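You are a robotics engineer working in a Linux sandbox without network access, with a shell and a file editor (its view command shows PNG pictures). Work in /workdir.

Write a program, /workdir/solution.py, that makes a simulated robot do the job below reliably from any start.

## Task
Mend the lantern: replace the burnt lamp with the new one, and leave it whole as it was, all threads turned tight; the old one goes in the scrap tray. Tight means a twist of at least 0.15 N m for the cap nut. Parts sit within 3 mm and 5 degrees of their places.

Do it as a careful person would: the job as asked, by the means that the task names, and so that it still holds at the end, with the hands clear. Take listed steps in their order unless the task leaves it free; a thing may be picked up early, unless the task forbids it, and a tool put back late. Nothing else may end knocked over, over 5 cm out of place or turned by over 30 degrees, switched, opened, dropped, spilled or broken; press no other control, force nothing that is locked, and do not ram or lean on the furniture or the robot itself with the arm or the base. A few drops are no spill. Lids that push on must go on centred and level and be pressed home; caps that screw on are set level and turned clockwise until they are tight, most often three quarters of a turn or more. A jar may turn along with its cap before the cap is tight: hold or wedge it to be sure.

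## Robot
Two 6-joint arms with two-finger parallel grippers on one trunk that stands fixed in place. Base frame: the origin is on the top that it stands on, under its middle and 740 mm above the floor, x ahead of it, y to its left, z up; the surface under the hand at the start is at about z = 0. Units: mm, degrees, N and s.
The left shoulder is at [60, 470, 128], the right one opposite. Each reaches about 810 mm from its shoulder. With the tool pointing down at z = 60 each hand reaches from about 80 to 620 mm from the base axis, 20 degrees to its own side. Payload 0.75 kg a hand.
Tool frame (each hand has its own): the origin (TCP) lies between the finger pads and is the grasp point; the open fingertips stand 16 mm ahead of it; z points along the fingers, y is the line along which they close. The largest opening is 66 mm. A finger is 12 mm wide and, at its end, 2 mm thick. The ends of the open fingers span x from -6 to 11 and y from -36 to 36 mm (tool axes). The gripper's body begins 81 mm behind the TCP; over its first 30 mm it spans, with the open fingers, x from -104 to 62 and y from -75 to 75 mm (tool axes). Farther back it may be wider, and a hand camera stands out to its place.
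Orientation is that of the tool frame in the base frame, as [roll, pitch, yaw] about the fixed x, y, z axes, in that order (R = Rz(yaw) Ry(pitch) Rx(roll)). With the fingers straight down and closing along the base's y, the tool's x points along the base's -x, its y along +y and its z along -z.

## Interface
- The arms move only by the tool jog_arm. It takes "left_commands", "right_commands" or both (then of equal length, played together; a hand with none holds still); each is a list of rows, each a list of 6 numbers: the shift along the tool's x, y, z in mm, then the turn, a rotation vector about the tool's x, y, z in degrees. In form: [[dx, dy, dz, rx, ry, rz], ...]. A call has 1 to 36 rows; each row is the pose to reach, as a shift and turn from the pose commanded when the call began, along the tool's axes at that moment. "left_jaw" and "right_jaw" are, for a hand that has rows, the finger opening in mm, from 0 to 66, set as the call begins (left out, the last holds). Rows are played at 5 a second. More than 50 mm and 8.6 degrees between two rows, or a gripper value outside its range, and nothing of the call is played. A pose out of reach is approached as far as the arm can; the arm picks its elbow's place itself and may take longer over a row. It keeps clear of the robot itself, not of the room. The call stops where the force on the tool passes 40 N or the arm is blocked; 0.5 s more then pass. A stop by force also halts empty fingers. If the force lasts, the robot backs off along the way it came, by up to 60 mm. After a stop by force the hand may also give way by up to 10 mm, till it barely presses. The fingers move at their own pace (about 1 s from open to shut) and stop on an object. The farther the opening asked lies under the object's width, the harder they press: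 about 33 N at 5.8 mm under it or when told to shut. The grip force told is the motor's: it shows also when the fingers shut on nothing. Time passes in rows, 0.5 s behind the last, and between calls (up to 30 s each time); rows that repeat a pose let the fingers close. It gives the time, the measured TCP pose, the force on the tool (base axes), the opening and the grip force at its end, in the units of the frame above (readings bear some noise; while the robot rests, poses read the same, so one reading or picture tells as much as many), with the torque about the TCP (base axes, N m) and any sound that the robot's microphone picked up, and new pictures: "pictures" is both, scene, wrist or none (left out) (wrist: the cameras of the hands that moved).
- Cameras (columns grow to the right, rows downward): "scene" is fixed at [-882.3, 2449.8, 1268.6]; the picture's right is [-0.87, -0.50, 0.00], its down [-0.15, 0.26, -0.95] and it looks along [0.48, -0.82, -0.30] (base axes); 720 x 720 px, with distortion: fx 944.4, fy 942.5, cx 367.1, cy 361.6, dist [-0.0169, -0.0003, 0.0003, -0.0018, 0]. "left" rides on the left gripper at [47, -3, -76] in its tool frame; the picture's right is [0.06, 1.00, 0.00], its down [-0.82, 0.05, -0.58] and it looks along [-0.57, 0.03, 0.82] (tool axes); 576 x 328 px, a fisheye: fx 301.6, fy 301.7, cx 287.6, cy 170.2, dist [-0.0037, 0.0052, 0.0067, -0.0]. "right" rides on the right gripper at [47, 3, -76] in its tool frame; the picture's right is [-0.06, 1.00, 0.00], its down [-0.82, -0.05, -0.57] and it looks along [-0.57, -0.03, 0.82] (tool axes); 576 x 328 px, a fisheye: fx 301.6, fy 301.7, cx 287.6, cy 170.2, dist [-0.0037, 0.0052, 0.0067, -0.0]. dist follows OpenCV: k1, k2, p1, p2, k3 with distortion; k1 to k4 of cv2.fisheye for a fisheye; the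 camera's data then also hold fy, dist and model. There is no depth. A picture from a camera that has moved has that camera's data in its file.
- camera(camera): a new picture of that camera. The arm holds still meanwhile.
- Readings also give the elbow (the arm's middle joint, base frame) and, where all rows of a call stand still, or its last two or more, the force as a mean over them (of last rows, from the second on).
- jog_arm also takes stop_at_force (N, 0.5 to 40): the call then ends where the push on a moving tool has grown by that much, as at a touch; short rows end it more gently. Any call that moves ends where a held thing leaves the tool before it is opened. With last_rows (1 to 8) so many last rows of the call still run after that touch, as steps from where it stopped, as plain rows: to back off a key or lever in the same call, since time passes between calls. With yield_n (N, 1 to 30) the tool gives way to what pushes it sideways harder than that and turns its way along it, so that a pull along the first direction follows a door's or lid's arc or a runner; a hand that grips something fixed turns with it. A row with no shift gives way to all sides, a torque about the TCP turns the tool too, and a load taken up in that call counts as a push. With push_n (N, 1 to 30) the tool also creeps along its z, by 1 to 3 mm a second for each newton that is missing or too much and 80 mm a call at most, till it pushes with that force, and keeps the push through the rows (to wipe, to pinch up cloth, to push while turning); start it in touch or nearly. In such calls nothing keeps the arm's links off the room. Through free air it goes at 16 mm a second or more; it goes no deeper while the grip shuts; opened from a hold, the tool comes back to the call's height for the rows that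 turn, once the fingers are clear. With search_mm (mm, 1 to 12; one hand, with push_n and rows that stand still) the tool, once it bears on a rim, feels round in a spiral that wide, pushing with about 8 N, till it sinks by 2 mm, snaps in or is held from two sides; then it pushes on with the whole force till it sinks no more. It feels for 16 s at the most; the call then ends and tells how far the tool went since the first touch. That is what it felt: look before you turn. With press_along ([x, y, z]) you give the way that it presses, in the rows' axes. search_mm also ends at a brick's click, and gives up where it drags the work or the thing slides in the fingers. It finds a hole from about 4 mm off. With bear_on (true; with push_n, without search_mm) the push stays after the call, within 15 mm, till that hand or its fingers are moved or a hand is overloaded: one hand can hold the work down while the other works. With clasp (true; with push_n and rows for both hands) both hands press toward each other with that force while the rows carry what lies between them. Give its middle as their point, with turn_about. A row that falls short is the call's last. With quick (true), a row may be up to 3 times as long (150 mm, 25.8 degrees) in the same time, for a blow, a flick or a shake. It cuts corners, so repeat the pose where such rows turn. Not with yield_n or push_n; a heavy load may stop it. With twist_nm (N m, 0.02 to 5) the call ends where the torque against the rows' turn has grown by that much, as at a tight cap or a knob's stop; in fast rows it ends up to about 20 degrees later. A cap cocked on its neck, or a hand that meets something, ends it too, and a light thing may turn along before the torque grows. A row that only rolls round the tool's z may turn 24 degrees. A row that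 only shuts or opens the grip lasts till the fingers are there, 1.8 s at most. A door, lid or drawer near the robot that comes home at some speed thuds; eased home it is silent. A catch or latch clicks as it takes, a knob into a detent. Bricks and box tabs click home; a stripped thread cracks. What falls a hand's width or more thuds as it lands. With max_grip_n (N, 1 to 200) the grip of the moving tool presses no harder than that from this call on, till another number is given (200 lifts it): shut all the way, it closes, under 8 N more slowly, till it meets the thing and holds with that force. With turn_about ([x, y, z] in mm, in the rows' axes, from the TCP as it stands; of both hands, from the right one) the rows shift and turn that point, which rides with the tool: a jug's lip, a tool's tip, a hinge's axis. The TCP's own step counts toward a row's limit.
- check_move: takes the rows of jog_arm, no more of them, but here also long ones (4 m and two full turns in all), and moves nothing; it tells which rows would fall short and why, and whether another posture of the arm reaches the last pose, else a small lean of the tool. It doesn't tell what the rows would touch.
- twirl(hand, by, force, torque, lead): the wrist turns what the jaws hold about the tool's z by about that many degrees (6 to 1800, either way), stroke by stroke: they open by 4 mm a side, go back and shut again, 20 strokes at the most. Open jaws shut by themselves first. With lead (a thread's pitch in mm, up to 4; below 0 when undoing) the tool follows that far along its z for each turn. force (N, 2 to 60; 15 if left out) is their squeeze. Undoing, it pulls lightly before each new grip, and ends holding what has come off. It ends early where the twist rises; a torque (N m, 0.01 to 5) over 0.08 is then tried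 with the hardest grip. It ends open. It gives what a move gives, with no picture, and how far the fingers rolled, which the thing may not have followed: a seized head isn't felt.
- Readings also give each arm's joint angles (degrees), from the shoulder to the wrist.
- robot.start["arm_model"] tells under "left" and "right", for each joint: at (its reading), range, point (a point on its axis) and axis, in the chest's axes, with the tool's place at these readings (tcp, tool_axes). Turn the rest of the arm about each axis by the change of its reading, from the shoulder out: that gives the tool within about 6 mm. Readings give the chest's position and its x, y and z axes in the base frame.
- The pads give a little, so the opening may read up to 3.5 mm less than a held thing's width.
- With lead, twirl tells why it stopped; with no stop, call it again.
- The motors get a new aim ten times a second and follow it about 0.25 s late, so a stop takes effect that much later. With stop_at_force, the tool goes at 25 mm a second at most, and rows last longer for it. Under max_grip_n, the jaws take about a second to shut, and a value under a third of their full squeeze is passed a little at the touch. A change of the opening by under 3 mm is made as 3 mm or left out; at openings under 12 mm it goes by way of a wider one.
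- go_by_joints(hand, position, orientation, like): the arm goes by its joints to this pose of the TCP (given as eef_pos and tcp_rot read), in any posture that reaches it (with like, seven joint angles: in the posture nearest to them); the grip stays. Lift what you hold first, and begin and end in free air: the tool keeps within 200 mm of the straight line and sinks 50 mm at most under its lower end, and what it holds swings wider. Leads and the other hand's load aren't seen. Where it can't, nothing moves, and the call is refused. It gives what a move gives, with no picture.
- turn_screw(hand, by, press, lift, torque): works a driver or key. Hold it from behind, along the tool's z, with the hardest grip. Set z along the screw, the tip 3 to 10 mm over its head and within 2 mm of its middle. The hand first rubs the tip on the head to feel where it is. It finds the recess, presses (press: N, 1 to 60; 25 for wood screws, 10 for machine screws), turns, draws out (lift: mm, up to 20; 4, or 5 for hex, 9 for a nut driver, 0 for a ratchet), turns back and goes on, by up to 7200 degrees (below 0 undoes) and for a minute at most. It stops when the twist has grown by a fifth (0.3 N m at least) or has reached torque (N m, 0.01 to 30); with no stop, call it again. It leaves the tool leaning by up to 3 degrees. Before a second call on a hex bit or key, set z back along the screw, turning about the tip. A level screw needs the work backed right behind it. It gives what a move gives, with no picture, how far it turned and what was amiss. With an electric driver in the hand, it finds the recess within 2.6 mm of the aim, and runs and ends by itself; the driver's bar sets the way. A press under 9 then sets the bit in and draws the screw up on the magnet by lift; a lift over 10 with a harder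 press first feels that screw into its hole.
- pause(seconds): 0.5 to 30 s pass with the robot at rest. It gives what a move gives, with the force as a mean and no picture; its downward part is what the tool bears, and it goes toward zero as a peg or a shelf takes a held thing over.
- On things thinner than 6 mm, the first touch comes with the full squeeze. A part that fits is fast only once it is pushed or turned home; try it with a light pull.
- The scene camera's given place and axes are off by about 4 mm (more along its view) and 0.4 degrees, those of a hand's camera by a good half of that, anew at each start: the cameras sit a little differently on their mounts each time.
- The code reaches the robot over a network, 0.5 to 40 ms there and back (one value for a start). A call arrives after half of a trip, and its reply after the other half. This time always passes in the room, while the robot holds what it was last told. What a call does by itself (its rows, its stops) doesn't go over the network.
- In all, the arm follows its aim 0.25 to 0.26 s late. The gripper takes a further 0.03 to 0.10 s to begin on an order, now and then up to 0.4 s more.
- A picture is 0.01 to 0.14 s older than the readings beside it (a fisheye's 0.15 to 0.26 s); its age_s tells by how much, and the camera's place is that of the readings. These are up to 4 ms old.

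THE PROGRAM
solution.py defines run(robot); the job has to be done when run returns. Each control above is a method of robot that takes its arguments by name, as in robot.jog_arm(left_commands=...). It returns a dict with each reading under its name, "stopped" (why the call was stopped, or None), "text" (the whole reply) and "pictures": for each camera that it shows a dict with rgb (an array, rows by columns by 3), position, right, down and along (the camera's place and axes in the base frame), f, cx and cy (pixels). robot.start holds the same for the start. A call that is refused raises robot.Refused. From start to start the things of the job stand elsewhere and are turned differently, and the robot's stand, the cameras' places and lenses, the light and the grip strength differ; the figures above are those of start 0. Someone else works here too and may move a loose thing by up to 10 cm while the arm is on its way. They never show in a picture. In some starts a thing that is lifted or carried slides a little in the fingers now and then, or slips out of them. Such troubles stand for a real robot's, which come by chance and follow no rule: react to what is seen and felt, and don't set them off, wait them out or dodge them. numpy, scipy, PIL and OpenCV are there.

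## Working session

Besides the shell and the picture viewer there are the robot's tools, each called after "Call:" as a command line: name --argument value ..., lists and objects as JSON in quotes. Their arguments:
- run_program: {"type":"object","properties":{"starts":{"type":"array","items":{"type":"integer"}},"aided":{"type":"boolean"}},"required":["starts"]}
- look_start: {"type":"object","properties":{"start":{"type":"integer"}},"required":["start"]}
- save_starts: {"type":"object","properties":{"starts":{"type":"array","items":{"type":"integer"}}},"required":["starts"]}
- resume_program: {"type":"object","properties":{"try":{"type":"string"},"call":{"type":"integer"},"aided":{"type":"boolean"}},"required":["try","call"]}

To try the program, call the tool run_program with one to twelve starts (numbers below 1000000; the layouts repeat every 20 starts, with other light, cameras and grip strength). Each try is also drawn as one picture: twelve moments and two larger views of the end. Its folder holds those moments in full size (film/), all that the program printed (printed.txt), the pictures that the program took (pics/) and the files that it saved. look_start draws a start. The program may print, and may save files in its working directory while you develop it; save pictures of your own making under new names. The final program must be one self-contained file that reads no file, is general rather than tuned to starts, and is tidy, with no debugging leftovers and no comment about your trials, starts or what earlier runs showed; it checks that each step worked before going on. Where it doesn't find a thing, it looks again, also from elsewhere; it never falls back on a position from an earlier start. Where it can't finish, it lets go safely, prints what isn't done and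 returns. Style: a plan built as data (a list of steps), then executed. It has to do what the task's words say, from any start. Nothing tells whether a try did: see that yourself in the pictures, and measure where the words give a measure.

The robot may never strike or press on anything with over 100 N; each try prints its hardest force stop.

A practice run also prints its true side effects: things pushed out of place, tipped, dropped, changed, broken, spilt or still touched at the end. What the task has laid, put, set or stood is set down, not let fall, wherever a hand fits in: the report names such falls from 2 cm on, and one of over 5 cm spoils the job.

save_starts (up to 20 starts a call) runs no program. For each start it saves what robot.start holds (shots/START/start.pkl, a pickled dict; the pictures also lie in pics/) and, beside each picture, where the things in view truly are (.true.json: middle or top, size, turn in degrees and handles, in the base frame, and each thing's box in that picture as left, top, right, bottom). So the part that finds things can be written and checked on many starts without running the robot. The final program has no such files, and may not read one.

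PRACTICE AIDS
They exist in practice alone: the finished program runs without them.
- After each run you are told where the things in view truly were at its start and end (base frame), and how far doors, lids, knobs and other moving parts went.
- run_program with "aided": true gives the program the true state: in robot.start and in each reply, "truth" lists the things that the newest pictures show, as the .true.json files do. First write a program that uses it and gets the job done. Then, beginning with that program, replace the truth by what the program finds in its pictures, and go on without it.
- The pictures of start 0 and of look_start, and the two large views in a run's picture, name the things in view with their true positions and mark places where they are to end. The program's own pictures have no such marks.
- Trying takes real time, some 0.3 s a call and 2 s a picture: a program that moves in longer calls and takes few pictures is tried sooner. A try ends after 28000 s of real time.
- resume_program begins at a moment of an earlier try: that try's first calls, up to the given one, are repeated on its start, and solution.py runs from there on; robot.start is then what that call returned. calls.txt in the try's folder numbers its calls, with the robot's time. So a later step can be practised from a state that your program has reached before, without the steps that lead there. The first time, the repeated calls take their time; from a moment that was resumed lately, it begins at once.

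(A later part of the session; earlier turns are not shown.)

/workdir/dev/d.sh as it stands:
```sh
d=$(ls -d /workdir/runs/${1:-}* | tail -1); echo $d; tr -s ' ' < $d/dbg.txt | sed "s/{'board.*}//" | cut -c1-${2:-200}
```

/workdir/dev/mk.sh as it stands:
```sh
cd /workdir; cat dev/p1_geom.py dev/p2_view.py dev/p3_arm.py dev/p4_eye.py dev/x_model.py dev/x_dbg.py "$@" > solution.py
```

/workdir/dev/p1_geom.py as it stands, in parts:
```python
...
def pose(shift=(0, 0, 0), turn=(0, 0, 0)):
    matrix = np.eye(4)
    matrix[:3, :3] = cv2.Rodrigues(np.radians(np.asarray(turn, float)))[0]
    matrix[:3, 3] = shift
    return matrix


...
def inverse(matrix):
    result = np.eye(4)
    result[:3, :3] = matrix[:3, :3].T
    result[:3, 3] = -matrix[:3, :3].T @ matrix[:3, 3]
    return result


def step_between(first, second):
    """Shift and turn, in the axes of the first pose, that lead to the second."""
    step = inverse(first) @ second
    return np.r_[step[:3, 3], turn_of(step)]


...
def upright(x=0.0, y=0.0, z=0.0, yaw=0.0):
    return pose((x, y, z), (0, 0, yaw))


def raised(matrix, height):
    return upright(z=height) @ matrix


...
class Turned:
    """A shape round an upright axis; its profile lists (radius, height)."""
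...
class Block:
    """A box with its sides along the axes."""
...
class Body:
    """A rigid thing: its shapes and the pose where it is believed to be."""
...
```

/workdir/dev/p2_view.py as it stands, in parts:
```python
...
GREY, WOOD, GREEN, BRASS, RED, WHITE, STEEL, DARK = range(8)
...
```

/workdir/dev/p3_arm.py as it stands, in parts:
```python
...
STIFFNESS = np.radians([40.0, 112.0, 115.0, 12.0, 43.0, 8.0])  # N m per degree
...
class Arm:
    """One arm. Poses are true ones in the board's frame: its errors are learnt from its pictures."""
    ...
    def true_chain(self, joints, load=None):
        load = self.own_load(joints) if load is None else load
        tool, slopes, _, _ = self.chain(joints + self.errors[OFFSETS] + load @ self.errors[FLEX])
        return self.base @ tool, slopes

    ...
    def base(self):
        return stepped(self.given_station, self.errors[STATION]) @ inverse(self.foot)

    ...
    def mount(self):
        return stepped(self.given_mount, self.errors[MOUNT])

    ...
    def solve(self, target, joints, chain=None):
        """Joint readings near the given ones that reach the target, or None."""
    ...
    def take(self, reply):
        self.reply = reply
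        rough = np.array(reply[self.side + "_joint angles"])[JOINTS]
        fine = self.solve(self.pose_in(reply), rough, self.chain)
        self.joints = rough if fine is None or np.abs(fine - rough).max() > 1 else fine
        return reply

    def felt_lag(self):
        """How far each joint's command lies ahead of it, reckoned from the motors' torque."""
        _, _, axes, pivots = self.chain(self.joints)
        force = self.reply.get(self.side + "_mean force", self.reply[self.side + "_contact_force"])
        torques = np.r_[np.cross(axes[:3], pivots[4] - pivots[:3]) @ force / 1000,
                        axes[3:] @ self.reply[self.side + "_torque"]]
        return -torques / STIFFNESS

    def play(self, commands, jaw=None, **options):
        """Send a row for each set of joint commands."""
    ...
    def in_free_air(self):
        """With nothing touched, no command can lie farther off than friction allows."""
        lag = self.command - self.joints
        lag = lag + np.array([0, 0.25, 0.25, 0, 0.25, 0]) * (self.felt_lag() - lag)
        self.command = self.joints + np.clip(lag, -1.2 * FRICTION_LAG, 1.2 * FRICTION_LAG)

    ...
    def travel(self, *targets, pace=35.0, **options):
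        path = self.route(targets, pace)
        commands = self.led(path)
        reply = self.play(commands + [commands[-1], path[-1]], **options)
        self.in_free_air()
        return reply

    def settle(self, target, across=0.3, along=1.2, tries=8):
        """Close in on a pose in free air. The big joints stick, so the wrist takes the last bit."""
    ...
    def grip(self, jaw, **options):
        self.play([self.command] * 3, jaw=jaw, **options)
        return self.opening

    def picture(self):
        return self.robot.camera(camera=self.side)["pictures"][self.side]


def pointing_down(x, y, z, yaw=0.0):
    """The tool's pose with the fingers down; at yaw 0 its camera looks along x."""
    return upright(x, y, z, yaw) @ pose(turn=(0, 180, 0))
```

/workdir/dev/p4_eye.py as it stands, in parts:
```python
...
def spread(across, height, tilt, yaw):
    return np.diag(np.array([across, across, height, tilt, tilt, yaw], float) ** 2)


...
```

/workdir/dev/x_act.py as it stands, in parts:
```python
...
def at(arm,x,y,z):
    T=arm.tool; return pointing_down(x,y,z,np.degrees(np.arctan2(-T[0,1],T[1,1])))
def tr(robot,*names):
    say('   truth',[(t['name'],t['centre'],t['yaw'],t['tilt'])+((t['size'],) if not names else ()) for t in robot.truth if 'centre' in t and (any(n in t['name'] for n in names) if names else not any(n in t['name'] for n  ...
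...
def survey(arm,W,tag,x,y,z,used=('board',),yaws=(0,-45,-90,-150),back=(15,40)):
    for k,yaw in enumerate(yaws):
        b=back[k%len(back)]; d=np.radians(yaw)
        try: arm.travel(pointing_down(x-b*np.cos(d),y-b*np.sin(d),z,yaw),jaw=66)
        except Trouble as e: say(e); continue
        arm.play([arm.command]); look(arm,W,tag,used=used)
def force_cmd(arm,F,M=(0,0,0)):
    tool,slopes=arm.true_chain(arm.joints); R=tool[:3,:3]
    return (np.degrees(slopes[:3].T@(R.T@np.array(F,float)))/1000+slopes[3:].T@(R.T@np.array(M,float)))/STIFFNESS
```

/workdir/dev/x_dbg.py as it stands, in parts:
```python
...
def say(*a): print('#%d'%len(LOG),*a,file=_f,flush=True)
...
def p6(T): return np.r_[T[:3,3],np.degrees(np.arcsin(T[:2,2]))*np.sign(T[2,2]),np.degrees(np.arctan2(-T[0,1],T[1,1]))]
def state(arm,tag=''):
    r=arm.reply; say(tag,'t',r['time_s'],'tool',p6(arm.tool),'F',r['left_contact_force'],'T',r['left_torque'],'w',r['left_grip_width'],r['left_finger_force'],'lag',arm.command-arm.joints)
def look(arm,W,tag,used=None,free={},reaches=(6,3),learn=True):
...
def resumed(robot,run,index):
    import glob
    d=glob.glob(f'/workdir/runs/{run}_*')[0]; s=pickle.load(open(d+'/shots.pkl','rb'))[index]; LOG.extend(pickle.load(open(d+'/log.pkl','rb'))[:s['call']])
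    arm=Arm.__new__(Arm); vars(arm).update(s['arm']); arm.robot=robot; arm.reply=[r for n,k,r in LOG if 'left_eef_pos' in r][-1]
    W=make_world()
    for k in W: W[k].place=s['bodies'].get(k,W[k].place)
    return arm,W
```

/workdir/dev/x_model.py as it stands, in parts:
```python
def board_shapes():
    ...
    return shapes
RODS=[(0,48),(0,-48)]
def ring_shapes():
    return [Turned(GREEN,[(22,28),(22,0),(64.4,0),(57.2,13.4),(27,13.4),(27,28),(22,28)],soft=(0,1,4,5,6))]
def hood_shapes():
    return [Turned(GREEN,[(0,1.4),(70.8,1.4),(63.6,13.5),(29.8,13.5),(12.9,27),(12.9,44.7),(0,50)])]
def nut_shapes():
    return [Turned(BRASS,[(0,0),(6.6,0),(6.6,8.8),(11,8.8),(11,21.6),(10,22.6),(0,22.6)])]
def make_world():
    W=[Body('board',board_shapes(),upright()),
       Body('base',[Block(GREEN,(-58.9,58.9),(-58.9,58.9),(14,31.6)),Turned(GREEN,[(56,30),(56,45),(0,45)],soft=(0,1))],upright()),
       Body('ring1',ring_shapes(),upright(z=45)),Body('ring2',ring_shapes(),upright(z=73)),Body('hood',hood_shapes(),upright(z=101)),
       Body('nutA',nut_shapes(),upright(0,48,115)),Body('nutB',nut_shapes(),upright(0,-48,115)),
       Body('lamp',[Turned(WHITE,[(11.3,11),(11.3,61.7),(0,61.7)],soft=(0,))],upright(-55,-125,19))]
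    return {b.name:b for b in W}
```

View /workdir/tmp/a.png

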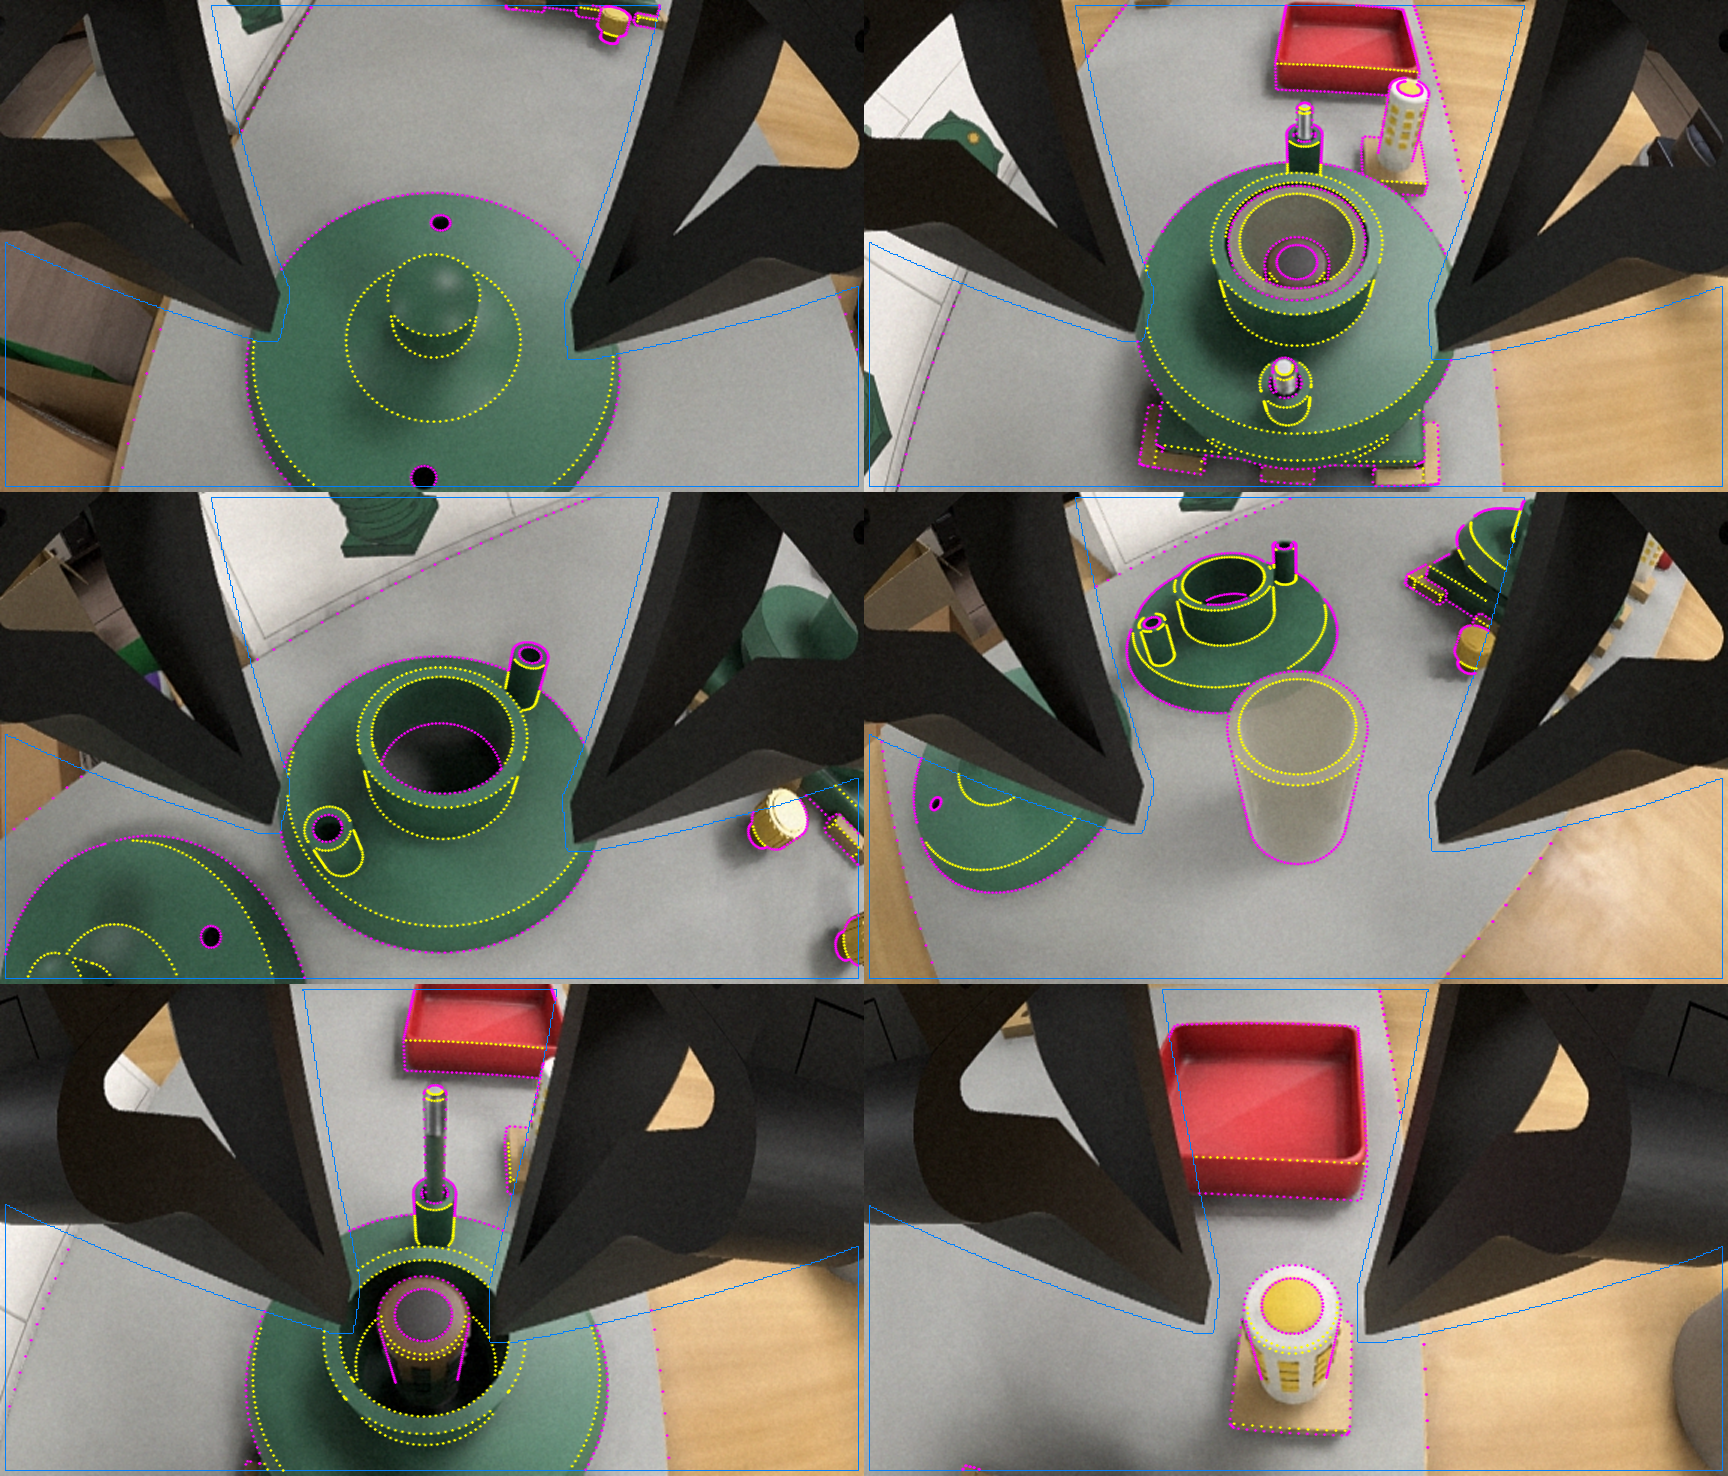

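```bash
cd /workdir
python3 - <<'E'
s=open('dev/x_model.py').read()
s=s[:s.index('RODS=')]+'''RODS=[(0,48),(0,-48)]
def ring_shapes():
    return ([Turned(GREEN,[(22.9,11),(56,11),(64.8,1.8),(57.5,13.8),(27.4,13.8),(27.4,38.9),(22.9,38.9),(22.9,11)],soft=(0,1,7))]+[Turned(GREEN,[(6.9,13.8),(6.9,38.9),(4.25,38.9)],at=a) for a in RODS]+[Turned(-1,[(4.25,38.9),(0,38.9)],at=a,soft=(0,)) for a in RODS])
def hood_shapes():
    return [Turned(GREEN,[(0,1.9),(70.6,1.9),(63.4,13.9),(29.8,13.9),(12.9,27.6),(12.9,44.9),(0,50)])]+[Turned(-1,[(3.8,13.92),(0,13.92)],at=a) for a in RODS]
def nut_shapes():
    return [Turned(BRASS,[(0,0),(6.6,0),(6.6,9),(11,9),(11,21.9),(10,22.8),(0,22.8)])]
def lamp_shapes(a,b):
    return [Turned(a,[(0,9),(11.25,9),(11.25,61.8),(10.2,63),(7,63)]),Turned(b,[(7,63),(0,63)],soft=(0,))]
def make_world():
    W=[Body('board',board_shapes(),upright()),
       Body('base',[Block(GREEN,(-58.9,58.9),(-58.9,58.9),(14,31.6)),Turned(GREEN,[(56,30),(56,40),(0,40)],soft=(0,1))]+[Turned(STEEL,[(2.9,40),(2.9,124.7),(2,126),(0,126)],at=a) for a in RODS],upright()),
       Body('ring1',ring_shapes(),upright(z=45)),Body('ring2',ring_shapes(),upright(z=73)),Body('hood',hood_shapes(),upright(z=101)),
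       Body('nutA',nut_shapes(),upright(0,48,115)),Body('nutB',nut_shapes(),upright(0,-48,115)),
       Body('tube',[Turned(WHITE,[(18.3,0),(21.9,0),(21.9,70.8),(18.3,70.8),(18.3,0)],soft=(0,4))],upright(-10.2,238.6,14)),
       Body('burnt',lamp_shapes(WOOD,STEEL),upright(0,0,33.6)),
       Body('lamp',lamp_shapes(WHITE,BRASS),upright(-55,-125,19.3))]
    return {b.name:b for b in W}
'''
open('dev/x_model.py','w').write(s)
s=open('dev/x_act.py').read()
s=s.replace("/STIFFNESS\n","/np.radians([76,290,205,14,23,6])\n")
s+='''
def leaning(x,y,z,yaw,tilt): return upright(x,y,z,yaw)@pose(turn=(0,-tilt,0))@pointing_down(0,0,0)
def rstate(arm,tag=''):
    r=arm.reply; say(tag,'R tool',p6(arm.tool),'F',r['right_contact_force'],'T',r['right_torque'],'w',r['right_grip_width'],r['right_finger_force'],'lag',arm.command-arm.joints,arm.joints)
def ramp_to(arm,c,n,**kw): return arm.play(list(np.linspace(arm.command,c,n+1)[1:]),**kw)
'''
open('dev/x_act.py','w').write(s)
E
cat > dev/e11.py <<'E'
def experiment(robot):
    arm,W=resumed(robot,'009',20); W['nutB'].place=upright(-7,100.4,14); W['ring2'].place=upright(108,188,14); W['hood'].place=upright(108.2,337.9,14)
    robot.start=pickle.load(open('/workdir/shots/4/start.pkl','rb')); right=Arm(robot,'right'); right.take(arm.reply); right.command=right.joints+right.felt_lag()
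    right.given_station=arm.base@right.foot
    arm.travel(pointing_down(0,0,200,-90),pointing_down(0,150,220,-90))
    U=['board','base','ring1','lamp']
    for i,T in enumerate([leaning(-20,-170,230,90,0),leaning(30,-130,150,110,10),leaning(-90,-80,160,50,15),leaning(0,-130,135,90,30),leaning(0,-100,115,90,50)]):
        right.travel(T); right.play([right.command]); look(right,W,'cal',used=U,reaches=(30,30,20,12,6,3) if i<2 else (12,6,3))
    say(right.errors)
    H=leaning(0,-54,81,90,50); right.travel(H@upright(z=-30),jaw=30); right.play([right.command]); look(right,W,'near',used=U)
    right.travel(H,pace=8); right.settle(H,across=1.2,along=2); rstate(right,'at'); right.grip(0); rstate(right,'gripped'); look(right,W,'hold',used=U,learn=False)
    T=pointing_down(0,0,99,45); arm.travel(raised(T,100),raised(T,30)); arm.travel(T,pace=8); arm.settle(T,across=0.6); arm.grip(0,max_grip_n=200); state(arm,'gripped')
    rc=right.command.copy(); ramp_to(right,right.joints+force_cmd(right,(0,13,-20)),8); rstate(right,'press'); look(right,W,'press',used=U,learn=False); tr(robot,'burnt','base')
    c=arm.command.copy(); T=arm.tool; q=arm.joints
    for h in range(4,50,3):
        r=arm.play([c+arm.solve(raised(T,h),q)-q]*2); state(arm,'pull %d'%h); arm.picture(); tr(robot,'burnt','base')
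        if 'pop' in r['text'] or r['stopped']: break
    rstate(right,'after'); ramp_to(right,rc,8); rstate(right,'eased'); right.grip(30); right.in_free_air(); rstate(right,'open'); look(right,W,'after',used=U,learn=False); tr(robot,'burnt','base')
    right.travel(H@upright(z=-60),leaning(0,-200,200,90,30),leaning(-40,-450,260,60,0))
    arm.in_free_air(); arm.travel(at(arm,0,0,215),pace=15); look(arm,W,'lamp up',used=['board']); tr(robot,'burnt')
    P=leaning(-15,-245,78,-60,40)
    arm.travel(raised(P,130),raised(P,30)); look(arm,W,'over tray',used=['board']); tr(robot,'burnt')
    for h in (10,5,0,-4,-8):
        arm.travel(raised(P,h),pace=5); state(arm,'tray')
    look(arm,W,'in tray',used=['board']); tr(robot,'burnt')
    arm.grip(40); arm.travel(raised(P,40)); look(arm,W,'in tray',used=['board']); tr(robot,'burnt'); arm.travel(raised(P,130)); W['burnt'].place=upright(-25,-260,0)
    survey(arm,W,'socket',0,0,150,yaws=(-90,-45,0),back=(-25,))
    arm.travel(pointing_down(-55,-125,150,-90),jaw=34); T=pointing_down(-55,-125,85,-90); arm.travel(raised(T,25)); arm.play([arm.command]); look(arm,W,'over new',used=['board','lamp'],free={'lamp':spread(1,.3,1,.01)}); tr(robot,'new')
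E
sh dev/mk.sh dev/x_act.py dev/e11.py
```

```text
(no output)
```

Call:
resume_program --try "009_start4" --call 322 --aided true

```text
start 4: the program ran to its end; ended at 641 s after 73 calls; force stops 0; side effects: none; picture: runs/017_start4/film.png
truly, at the start (base frame, mm): louvre ring middle [290.0, 110.0, 65.0], turned -90.0 degrees; louvre ring middle [290.0, 110.0, 93.0], turned -90.0 degrees; lantern hood middle [290.0, 110.0, 126.0], turned -90.0 degrees; new lamp middle [235.0, -15.0, 51.0], turned -90.0 degrees; cap nut middle [290.0, 158.0, 126.0], turned -90.0 degrees; cap nut middle [290.0, 62.0, 126.0], turned -90.0 degrees; scrap tray top [265.0, -150.0, 18.0], turned -90.0 degrees; lantern base middle [290.0, 110.0, 70.0], turned -90.0 degrees; lantern repair board middle [350.0, 110.0, 13.0], turned -90.0 degrees; scrap tray middle [265.0, -150.0, 28.0], turned -90.0 degrees; lantern leaflet middle [620.0, 110.0, 133.0], turned -90.0 degrees
truly, at the end (base frame, mm): lens tube middle [280.0, 349.0, 50.0], turned -90.0 degrees; louvre ring middle [289.0, 110.0, 65.0], turned -90.0 degrees; louvre ring middle [397.0, 299.0, 33.0], turned -90.0 degrees; lantern hood middle [399.0, 448.0, 39.0], turned -90.0 degrees; new lamp middle [235.0, -15.0, 51.0], turned -90.0 degrees; cap nut middle [214.0, 222.0, 25.0], turned 113.0 degrees; cap nut middle [283.0, 210.0, 25.0], turned 158.0 degrees; burnt lamp middle [286.0, -156.0, 30.0], turned -151.0 degrees; scrap tray top [265.0, -150.0, 18.0], turned -90.0 degrees; lantern base middle [290.0, 110.0, 70.0], turned -90.0 degrees; scrap tray middle [265.0, -150.0, 28.0], turned -90.0 degrees; lantern repair board middle [350.0, 110.0, 13.0], turned -90.0 degrees;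 lantern leaflet middle [620.0, 110.0, 133.0], turned -90.0 degrees
```

```bash
cd /workdir && sh dev/d.sh
```

```text
/workdir/runs/017_start4
#326 look 0 cal [ 3.91 6.64 3.87 -1.68 -2.08 1.06] 
#329 look 1 cal [0.78 0.51 1.74 0.11 0.38 0.24] 
#332 look 2 cal [-0.6 -3.09 -1.79 0.02 0.16 0.19] 
#335 look 3 cal [ 0.77 -1.81 -1.11 0.06 -0.18 -0.17] 
#338 look 4 cal [ 0.24 -0.44 -0.35 0.07 0.1 -0. ] 
#338 [ 1.16 -0.1 3.65 -0.03 0.09 0.98 0. 0.04 0.58 -0.58 -2.67 2.97 -2.14 2.07 2.6 -0.14 0.13 0.09 -0.02 -0.16 0.01]
#341 look 5 near [-0.02 -0.51 -0.14 -0.03 0.06 -0.05] 
#343 at R tool [ -0.1 -53.26 81.1 0.45 -50.51 90.36] F [-1.9, -2.3, -0.3] T [0.03, -0.07, -0.14] w 30.0 0.0 lag [-0.02 -0.04 0.03 -0.06 -0.01 0.03] [ 57.06 27.38 95.19 66.01 30.15 -88.17]
#344 gripped R tool [ -0.1 -53.07 81.37 0.5 -50.6 90.48] F [-1.0, -1.2, 0.9] T [-0.03, -0.17, -0.09] w 12.9 30.3 lag [-0. -0.05 0.06 -0.24 -0.08 0.32] [ 57.03 27.39 95.16 66.18 30.22 -88.46]
#345 look 6 hold [ 0.09 -0.02 -0.03 0. -0.03 -0. ] 
#356 gripped t 586.7 tool [-0.72 -0.52 97.92 -0.08 -0.13 44.67] F [1.8, -2.2, 0.9] T [0.07, -0.03, -0.06] w 21.5 30.1 lag [-0.18 -0.02 0.04 0.13 0.16 0.11]
#357 press R tool [ -0.29 -53.31 80.81 0.25 -50.28 91.07] F [6.9, -0.4, 19.3] T [-0.02, 0.17, 0.12] w 13.1 30.2 lag [ 2.14 2.22 1.22 -1.9 0.55 0.44] [ 57.19 27.33 95.2 65.37 29.89 -88.87]
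#358 look 7 press [ 0.06 0.11 0.17 -0.02 -0.05 -0.01] 
#358 truth [('burnt lamp', [290.0, 110.0, 65.0], -90.0, 0), ('lantern base', [290.0, 110.0, 70.0], -90.0, 0)]
#359 pull 4 t 590.0 tool [-0.72 -0.41 97.92 -0.01 -0.2 44.67] F [1.4, -1.7, -7.2] T [-0.31, -0.25, -0.02] w 21.5 30.6 lag [-0.16 -0.31 -0.32 0.11 0.72 0.13]
#360 truth [('burnt lamp', [290.0, 110.0, 65.0], -90.0, 0), ('lantern base', [290.0, 110.0, 70.0], -90.0, 0)]
#361 pull 7 t 590.9 tool [-0.91 -0.21 98.02 0.06 -0.27 44.68] F [-0.6, -1.7, -13.5] T [-0.34, -0.29, -0.01] w 21.7 30.8 lag [-0.15 -0.5 -0.62 0.09 1.12 0.14]
#362 truth [('burnt lamp', [290.0, 110.0, 65.0], -90.0, 0), ('lantern base', [290.0, 110.0, 70.0], -90.0, 0)]
#363 >> jog_arm heard: pop
#363 pull 10 t 591.9 tool [ -1.26 0.2 102.13 0.33 -0.7 44.7 ] F [-0.7, 0.4, -5.3] T [-0.27, -0.19, 0.01] w 21.7 30.3 lag [-0.16 -0.65 -0.18 0.09 0.31 0.1 ]
#364 truth [('burnt lamp', [289.0, 110.0, 69.0], -90.0, 0), ('lantern base', [290.0, 110.0, 70.0], -90.0, 0)]
#364 after R tool [ -0.29 -53.31 80.81 0.25 -50.28 91.07] F [6.9, -0.4, 19.3] T [-0.02, 0.17, 0.12] w 13.1 30.2 lag [ 2.14 2.22 1.22 -1.9 0.55 0.44] [ 57.19 27.33 95.2 65.37 29.89 -88.87]
#365 eased R tool [ -0.91 -52.73 80.87 0.65 -50.76 90.7 ] F [2.8, 3.6, 0.4] T [-0.12, 0.1, 0.22] w 12.9 30.0 lag [-0.03 -0.12 -0.04 -0.9 -0.12 1.13] [ 57.07 27.46 95.25 66.84 30.26 -89.27]
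#366 open R tool [ -0.9 -53.68 79.65 0.53 -50.39 90.26] F [0.6, 0.1, -0.4] T [0.05, 0.16, 0.04] w 30.0 0.0 lag [-0.07 -0.1 -0.08 -0.21 -0.03 -0.02] [ 57.1 27.43 95.35 66.16 30.12 -88.11]
#367 look 8 after [-0.19 -0.04 -0.06 -0.01 -0.06 0. ] 
#367 truth [('burnt lamp', [289.0, 111.0, 70.0], -90.0, 0), ('lantern base', [290.0, 110.0, 70.0], -90.0, 0)]
#370 look 9 lamp up [-0. 0.03 -0. 0.03 0.02 -0.04] 
#370 truth [('burnt lamp', [289.0, 111.0, 176.0], -90.0, 0)]
#372 look 10 over tray [-0.1 0.03 -0.16 -0.01 -0.02 0.04] 
#372 truth [('burnt lamp', [284.0, -153.0, 74.0], 172.0, 39)]
#373 tray t 612.7 tool [ -16.39 -244.7 80.44 -18.65 33.43 -60.11] F [2.7, -6.7, -0.2] T [0.15, 0.13, 0.07] w 21.7 30.3 lag [-0.14 -0.52 -0.17 0.22 0.23 -0.18]
#374 tray t 613.8 tool [ -17.14 -244.8 79.02 -18.51 33.62 -60.42] F [0.9, -4.4, 0.3] T [0.03, 0.0, -0.02] w 21.7 30.1 lag [-0.15 -0.2 -0.12 -0.08 0.1 0.18]
#375 tray t 615.0 tool [ -16.93 -244.72 73.21 -18.63 33.65 -60.08] F [-1.0, 0.7, -0.7] T [-0.12, -0.1, -0.06] w 21.7 29.7 lag [-0.17 -0.23 -0.33 0.22 0.24 -0.18]
#376 tray t 616.1 tool [ -16.36 -246.44 75.02 -18.77 34. -60.04] F [1.7, -2.6, 2.4] T [0.16, 0.1, 0.06] w 21.7 30.1 lag [-0.18 0.08 0.29 0.17 -0.09 -0.18]
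#377 tray t 617.4 tool [ -16.79 -245.74 70.81 -18.68 33.83 -60.23] F [-2.0, 5.2, -1.4] T [-0.26, -0.07, -0.09] w 21.7 29.5 lag [-0.19 -0.01 -0.01 0.01 -0.07 0.12]
#378 look 11 in tray [-0.1 0.05 -0.12 -0.01 -0.02 0.01] 
#378 truth [('burnt lamp', [284.0, -154.0, 45.0], 173.0, 40)]
#381 look 12 in tray [-0.04 -0.11 -0.13 0.04 -0.01 0.03] 
#381 truth [('burnt lamp', [286.0, -156.0, 30.0], -151.0, 90)]
#385 look 13 socket [ 0.04 -0.1 -0.12 0.02 0.01 0. ] 
#388 look 14 socket [ 0.08 -0.02 -0.1 0.01 -0.01 0.01] 
#391 look 15 socket [ 0.01 -0.04 0.03 0.01 0. -0. ] 
#395 look 16 over new [0.15 0.01 0.04 0.03 0.01 0.02]  ('lamp', array([ -55.27, -124.36, 19.07, 0.14, -0.72, -0. ]))
#395 truth [('new lamp', [235.0, -15.0, 51.0], -90.0, 0)]
```

```bash
cd /workdir
cat >> dev/x_act.py <<'E'
def in_hand(arm,W,name,grip,tag):
    W[name].place=arm.tool@grip; look(arm,W,tag,used=[name],free={name:spread(1,1,2,3 if name in('hood','ring2') else .01)},learn=False)
    v=SHOTS[-1]; g=arm.mount@inverse(v['place'])@W[name].place; say('  in hand',step_between(grip,g)); return g
def peck(arm,depth,n=5):
    tool,sl=arm.true_chain(arm.joints); c=arm.command.copy(); c[1]=arm.joints[1]+depth/sl[2,1]+.5
    return arm.play(list(np.linspace(arm.command,c,n+1)[1:])+[c])
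def enter(arm,W,robot,name,grip,goal,gap,tn):
    T=goal@inverse(grip)
    arm.travel(raised(T,gap+12)); arm.play([arm.command]); grip=in_hand(arm,W,name,grip,'hover'); T=goal@inverse(grip)
    for k in range(5):
        arm.travel(raised(T,gap+4),pace=5); arm.settle(raised(T,gap+2.5),across=.4); say('settled',p6(arm.tool@grip)); arm.picture(); tr(robot,tn)
        peck(arm,8); state(arm,'peck'); say('part',p6(arm.tool@grip)); arm.picture(); tr(robot,tn)
        if arm.tool[2,3]<T[2,3]+gap-3: break
    arm.travel(raised(T,-2),pace=5); state(arm,'down'); say('part',p6(arm.tool@grip)); look(arm,W,'in',used=['board']); tr(robot,tn)
    return T
def press(arm,f,n=4): return ramp_to(arm,arm.joints+force_cmd(arm,(0,0,-f)),n)
def pick(arm,W,name,h,jaw,yawfree=.01):
    p=W[name].place; T=p@pointing_down(0,0,h,-90); arm.travel(raised(T,170-T[2,3]),raised(T,45),jaw=jaw); arm.play([arm.command])
    look(arm,W,'before',used=['board',name],free={name:spread(3,.2,.1,yawfree)},reaches=(12,6,3)); T=W[name].place@pointing_down(0,0,h,-90)
    arm.travel(T,pace=8); arm.settle(T,across=.6); arm.grip(0); state(arm,'picked '+name); g=inverse(arm.tool)@W[name].place
    arm.travel(raised(T,20),pace=6); return in_hand(arm,W,name,g,'lifted')
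E
cat > dev/e12.py <<'E'
def experiment(robot):
    arm,W=resumed(robot,'017',16)
    def find_base():
        arm.travel(pointing_down(0,20,165,-90),jaw=66); arm.play([arm.command]); look(arm,W,'base',used=['board','base','ring1'],free={'base':spread(1,.1,.1,1),'ring1':spread(1,.1,.1,1)}); tr(robot,'base','ring','lamp','tube','hood')
    arm.travel(raised(arm.tool,60)); find_base()
    g=pick(arm,W,'lamp',66,34); arm.travel(raised(arm.tool,110),pointing_down(0,0,215,-90))
    T=enter(arm,W,robot,'lamp',g,raised(W['base'].place,33.6),9,'new')
    for f in (6,10,14,18,22,26,30):
        r=press(arm,f); state(arm,'press %d'%f); arm.picture(); tr(robot,'new')
    press(arm,-8,8); state(arm,'pull'); press(arm,0); arm.grip(30); arm.in_free_air(); arm.travel(raised(T,70),pace=10); W['lamp'].place=raised(W['base'].place,33.6); find_base()
    g=pick(arm,W,'tube',67,60); arm.travel(raised(arm.tool,115),pointing_down(0,0,215,-90))
    T=enter(arm,W,robot,'tube',g,raised(W['ring1'].place,40.5-45),43.5,'tube'); press(arm,6); state(arm,'press'); press(arm,0); arm.grip(54); arm.in_free_air(); arm.travel(raised(T,60),pace=10); W['tube'].place=raised(W['base'].place,40.5); find_base()
    g=pick(arm,W,'ring2',37,66,5); arm.travel(raised(arm.tool,115),pointing_down(0,0,185,-90))
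    T=enter(arm,W,robot,'ring2',g,raised(W['base'].place,73),42,'ring'); press(arm,6); state(arm,'press'); press(arm,0); arm.grip(64); arm.in_free_air(); arm.travel(raised(T,60),pace=10); W['ring2'].place=raised(W['base'].place,73); find_base()
    g=pick(arm,W,'hood',42,45,5); arm.travel(raised(arm.tool,115),pointing_down(0,0,190,-90))
    T=enter(arm,W,robot,'hood',g,raised(W['base'].place,101),14,'hood'); press(arm,6); state(arm,'press'); press(arm,0); arm.grip(40); arm.in_free_air(); arm.travel(raised(T,60),pace=10); W['hood'].place=raised(W['base'].place,101)
    look(arm,W,'hood on',free={'base':spread(1,.1,.1,1),'hood':spread(1,.1,.1,1)})
    g=pick(arm,W,'nutA',24,36); arm.travel(raised(arm.tool,135),pointing_down(0,48,190,-90))
    T=enter(arm,W,robot,'nutA',g,W['base'].place@upright(0,48,121),5,'nut')
E
sh dev/mk.sh dev/x_act.py dev/e12.py
```

```text
(no output)
```

Call:
resume_program --try "017_start4" --call 395 --aided true

```text
start 4: the program ran to its end; ended at 969 s after 273 calls; force stops 0; side effects: ln nut0 is still touched; picture: runs/018_start4/film.png
truly, at the start (base frame, mm): louvre ring middle [290.0, 110.0, 65.0], turned -90.0 degrees; louvre ring middle [290.0, 110.0, 93.0], turned -90.0 degrees; lantern hood middle [290.0, 110.0, 126.0], turned -90.0 degrees; new lamp middle [235.0, -15.0, 51.0], turned -90.0 degrees; cap nut middle [290.0, 158.0, 126.0], turned -90.0 degrees; cap nut middle [290.0, 62.0, 126.0], turned -90.0 degrees; scrap tray top [265.0, -150.0, 18.0], turned -90.0 degrees; lantern base middle [290.0, 110.0, 70.0], turned -90.0 degrees; lantern repair board middle [350.0, 110.0, 13.0], turned -90.0 degrees; scrap tray middle [265.0, -150.0, 28.0], turned -90.0 degrees; lantern leaflet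 middle [620.0, 110.0, 133.0], turned -90.0 degrees
truly, at the end (base frame, mm): louvre ring middle [290.0, 109.0, 65.0], turned -91.0 degrees; louvre ring middle [291.0, 109.0, 116.0], turned -89.0 degrees; lantern hood middle [283.0, 115.0, 149.0], turned -87.0 degrees; cap nut middle [292.0, 156.0, 144.0], turned 113.0 degrees; cap nut middle [284.0, 210.0, 25.0], turned 158.0 degrees; burnt lamp middle [287.0, -156.0, 30.0], turned -151.0 degrees; scrap tray top [265.0, -150.0, 18.0], turned -90.0 degrees; lantern base middle [290.0, 109.0, 70.0], turned -90.0 degrees; lantern repair board middle [350.0, 110.0, 13.0], turned -90.0 degrees; scrap tray middle [265.0, -150.0, 28.0], turned -90.0 degrees; lantern leaflet middle [620.0, 110.0, 133.0], turned -90.0 degrees
```

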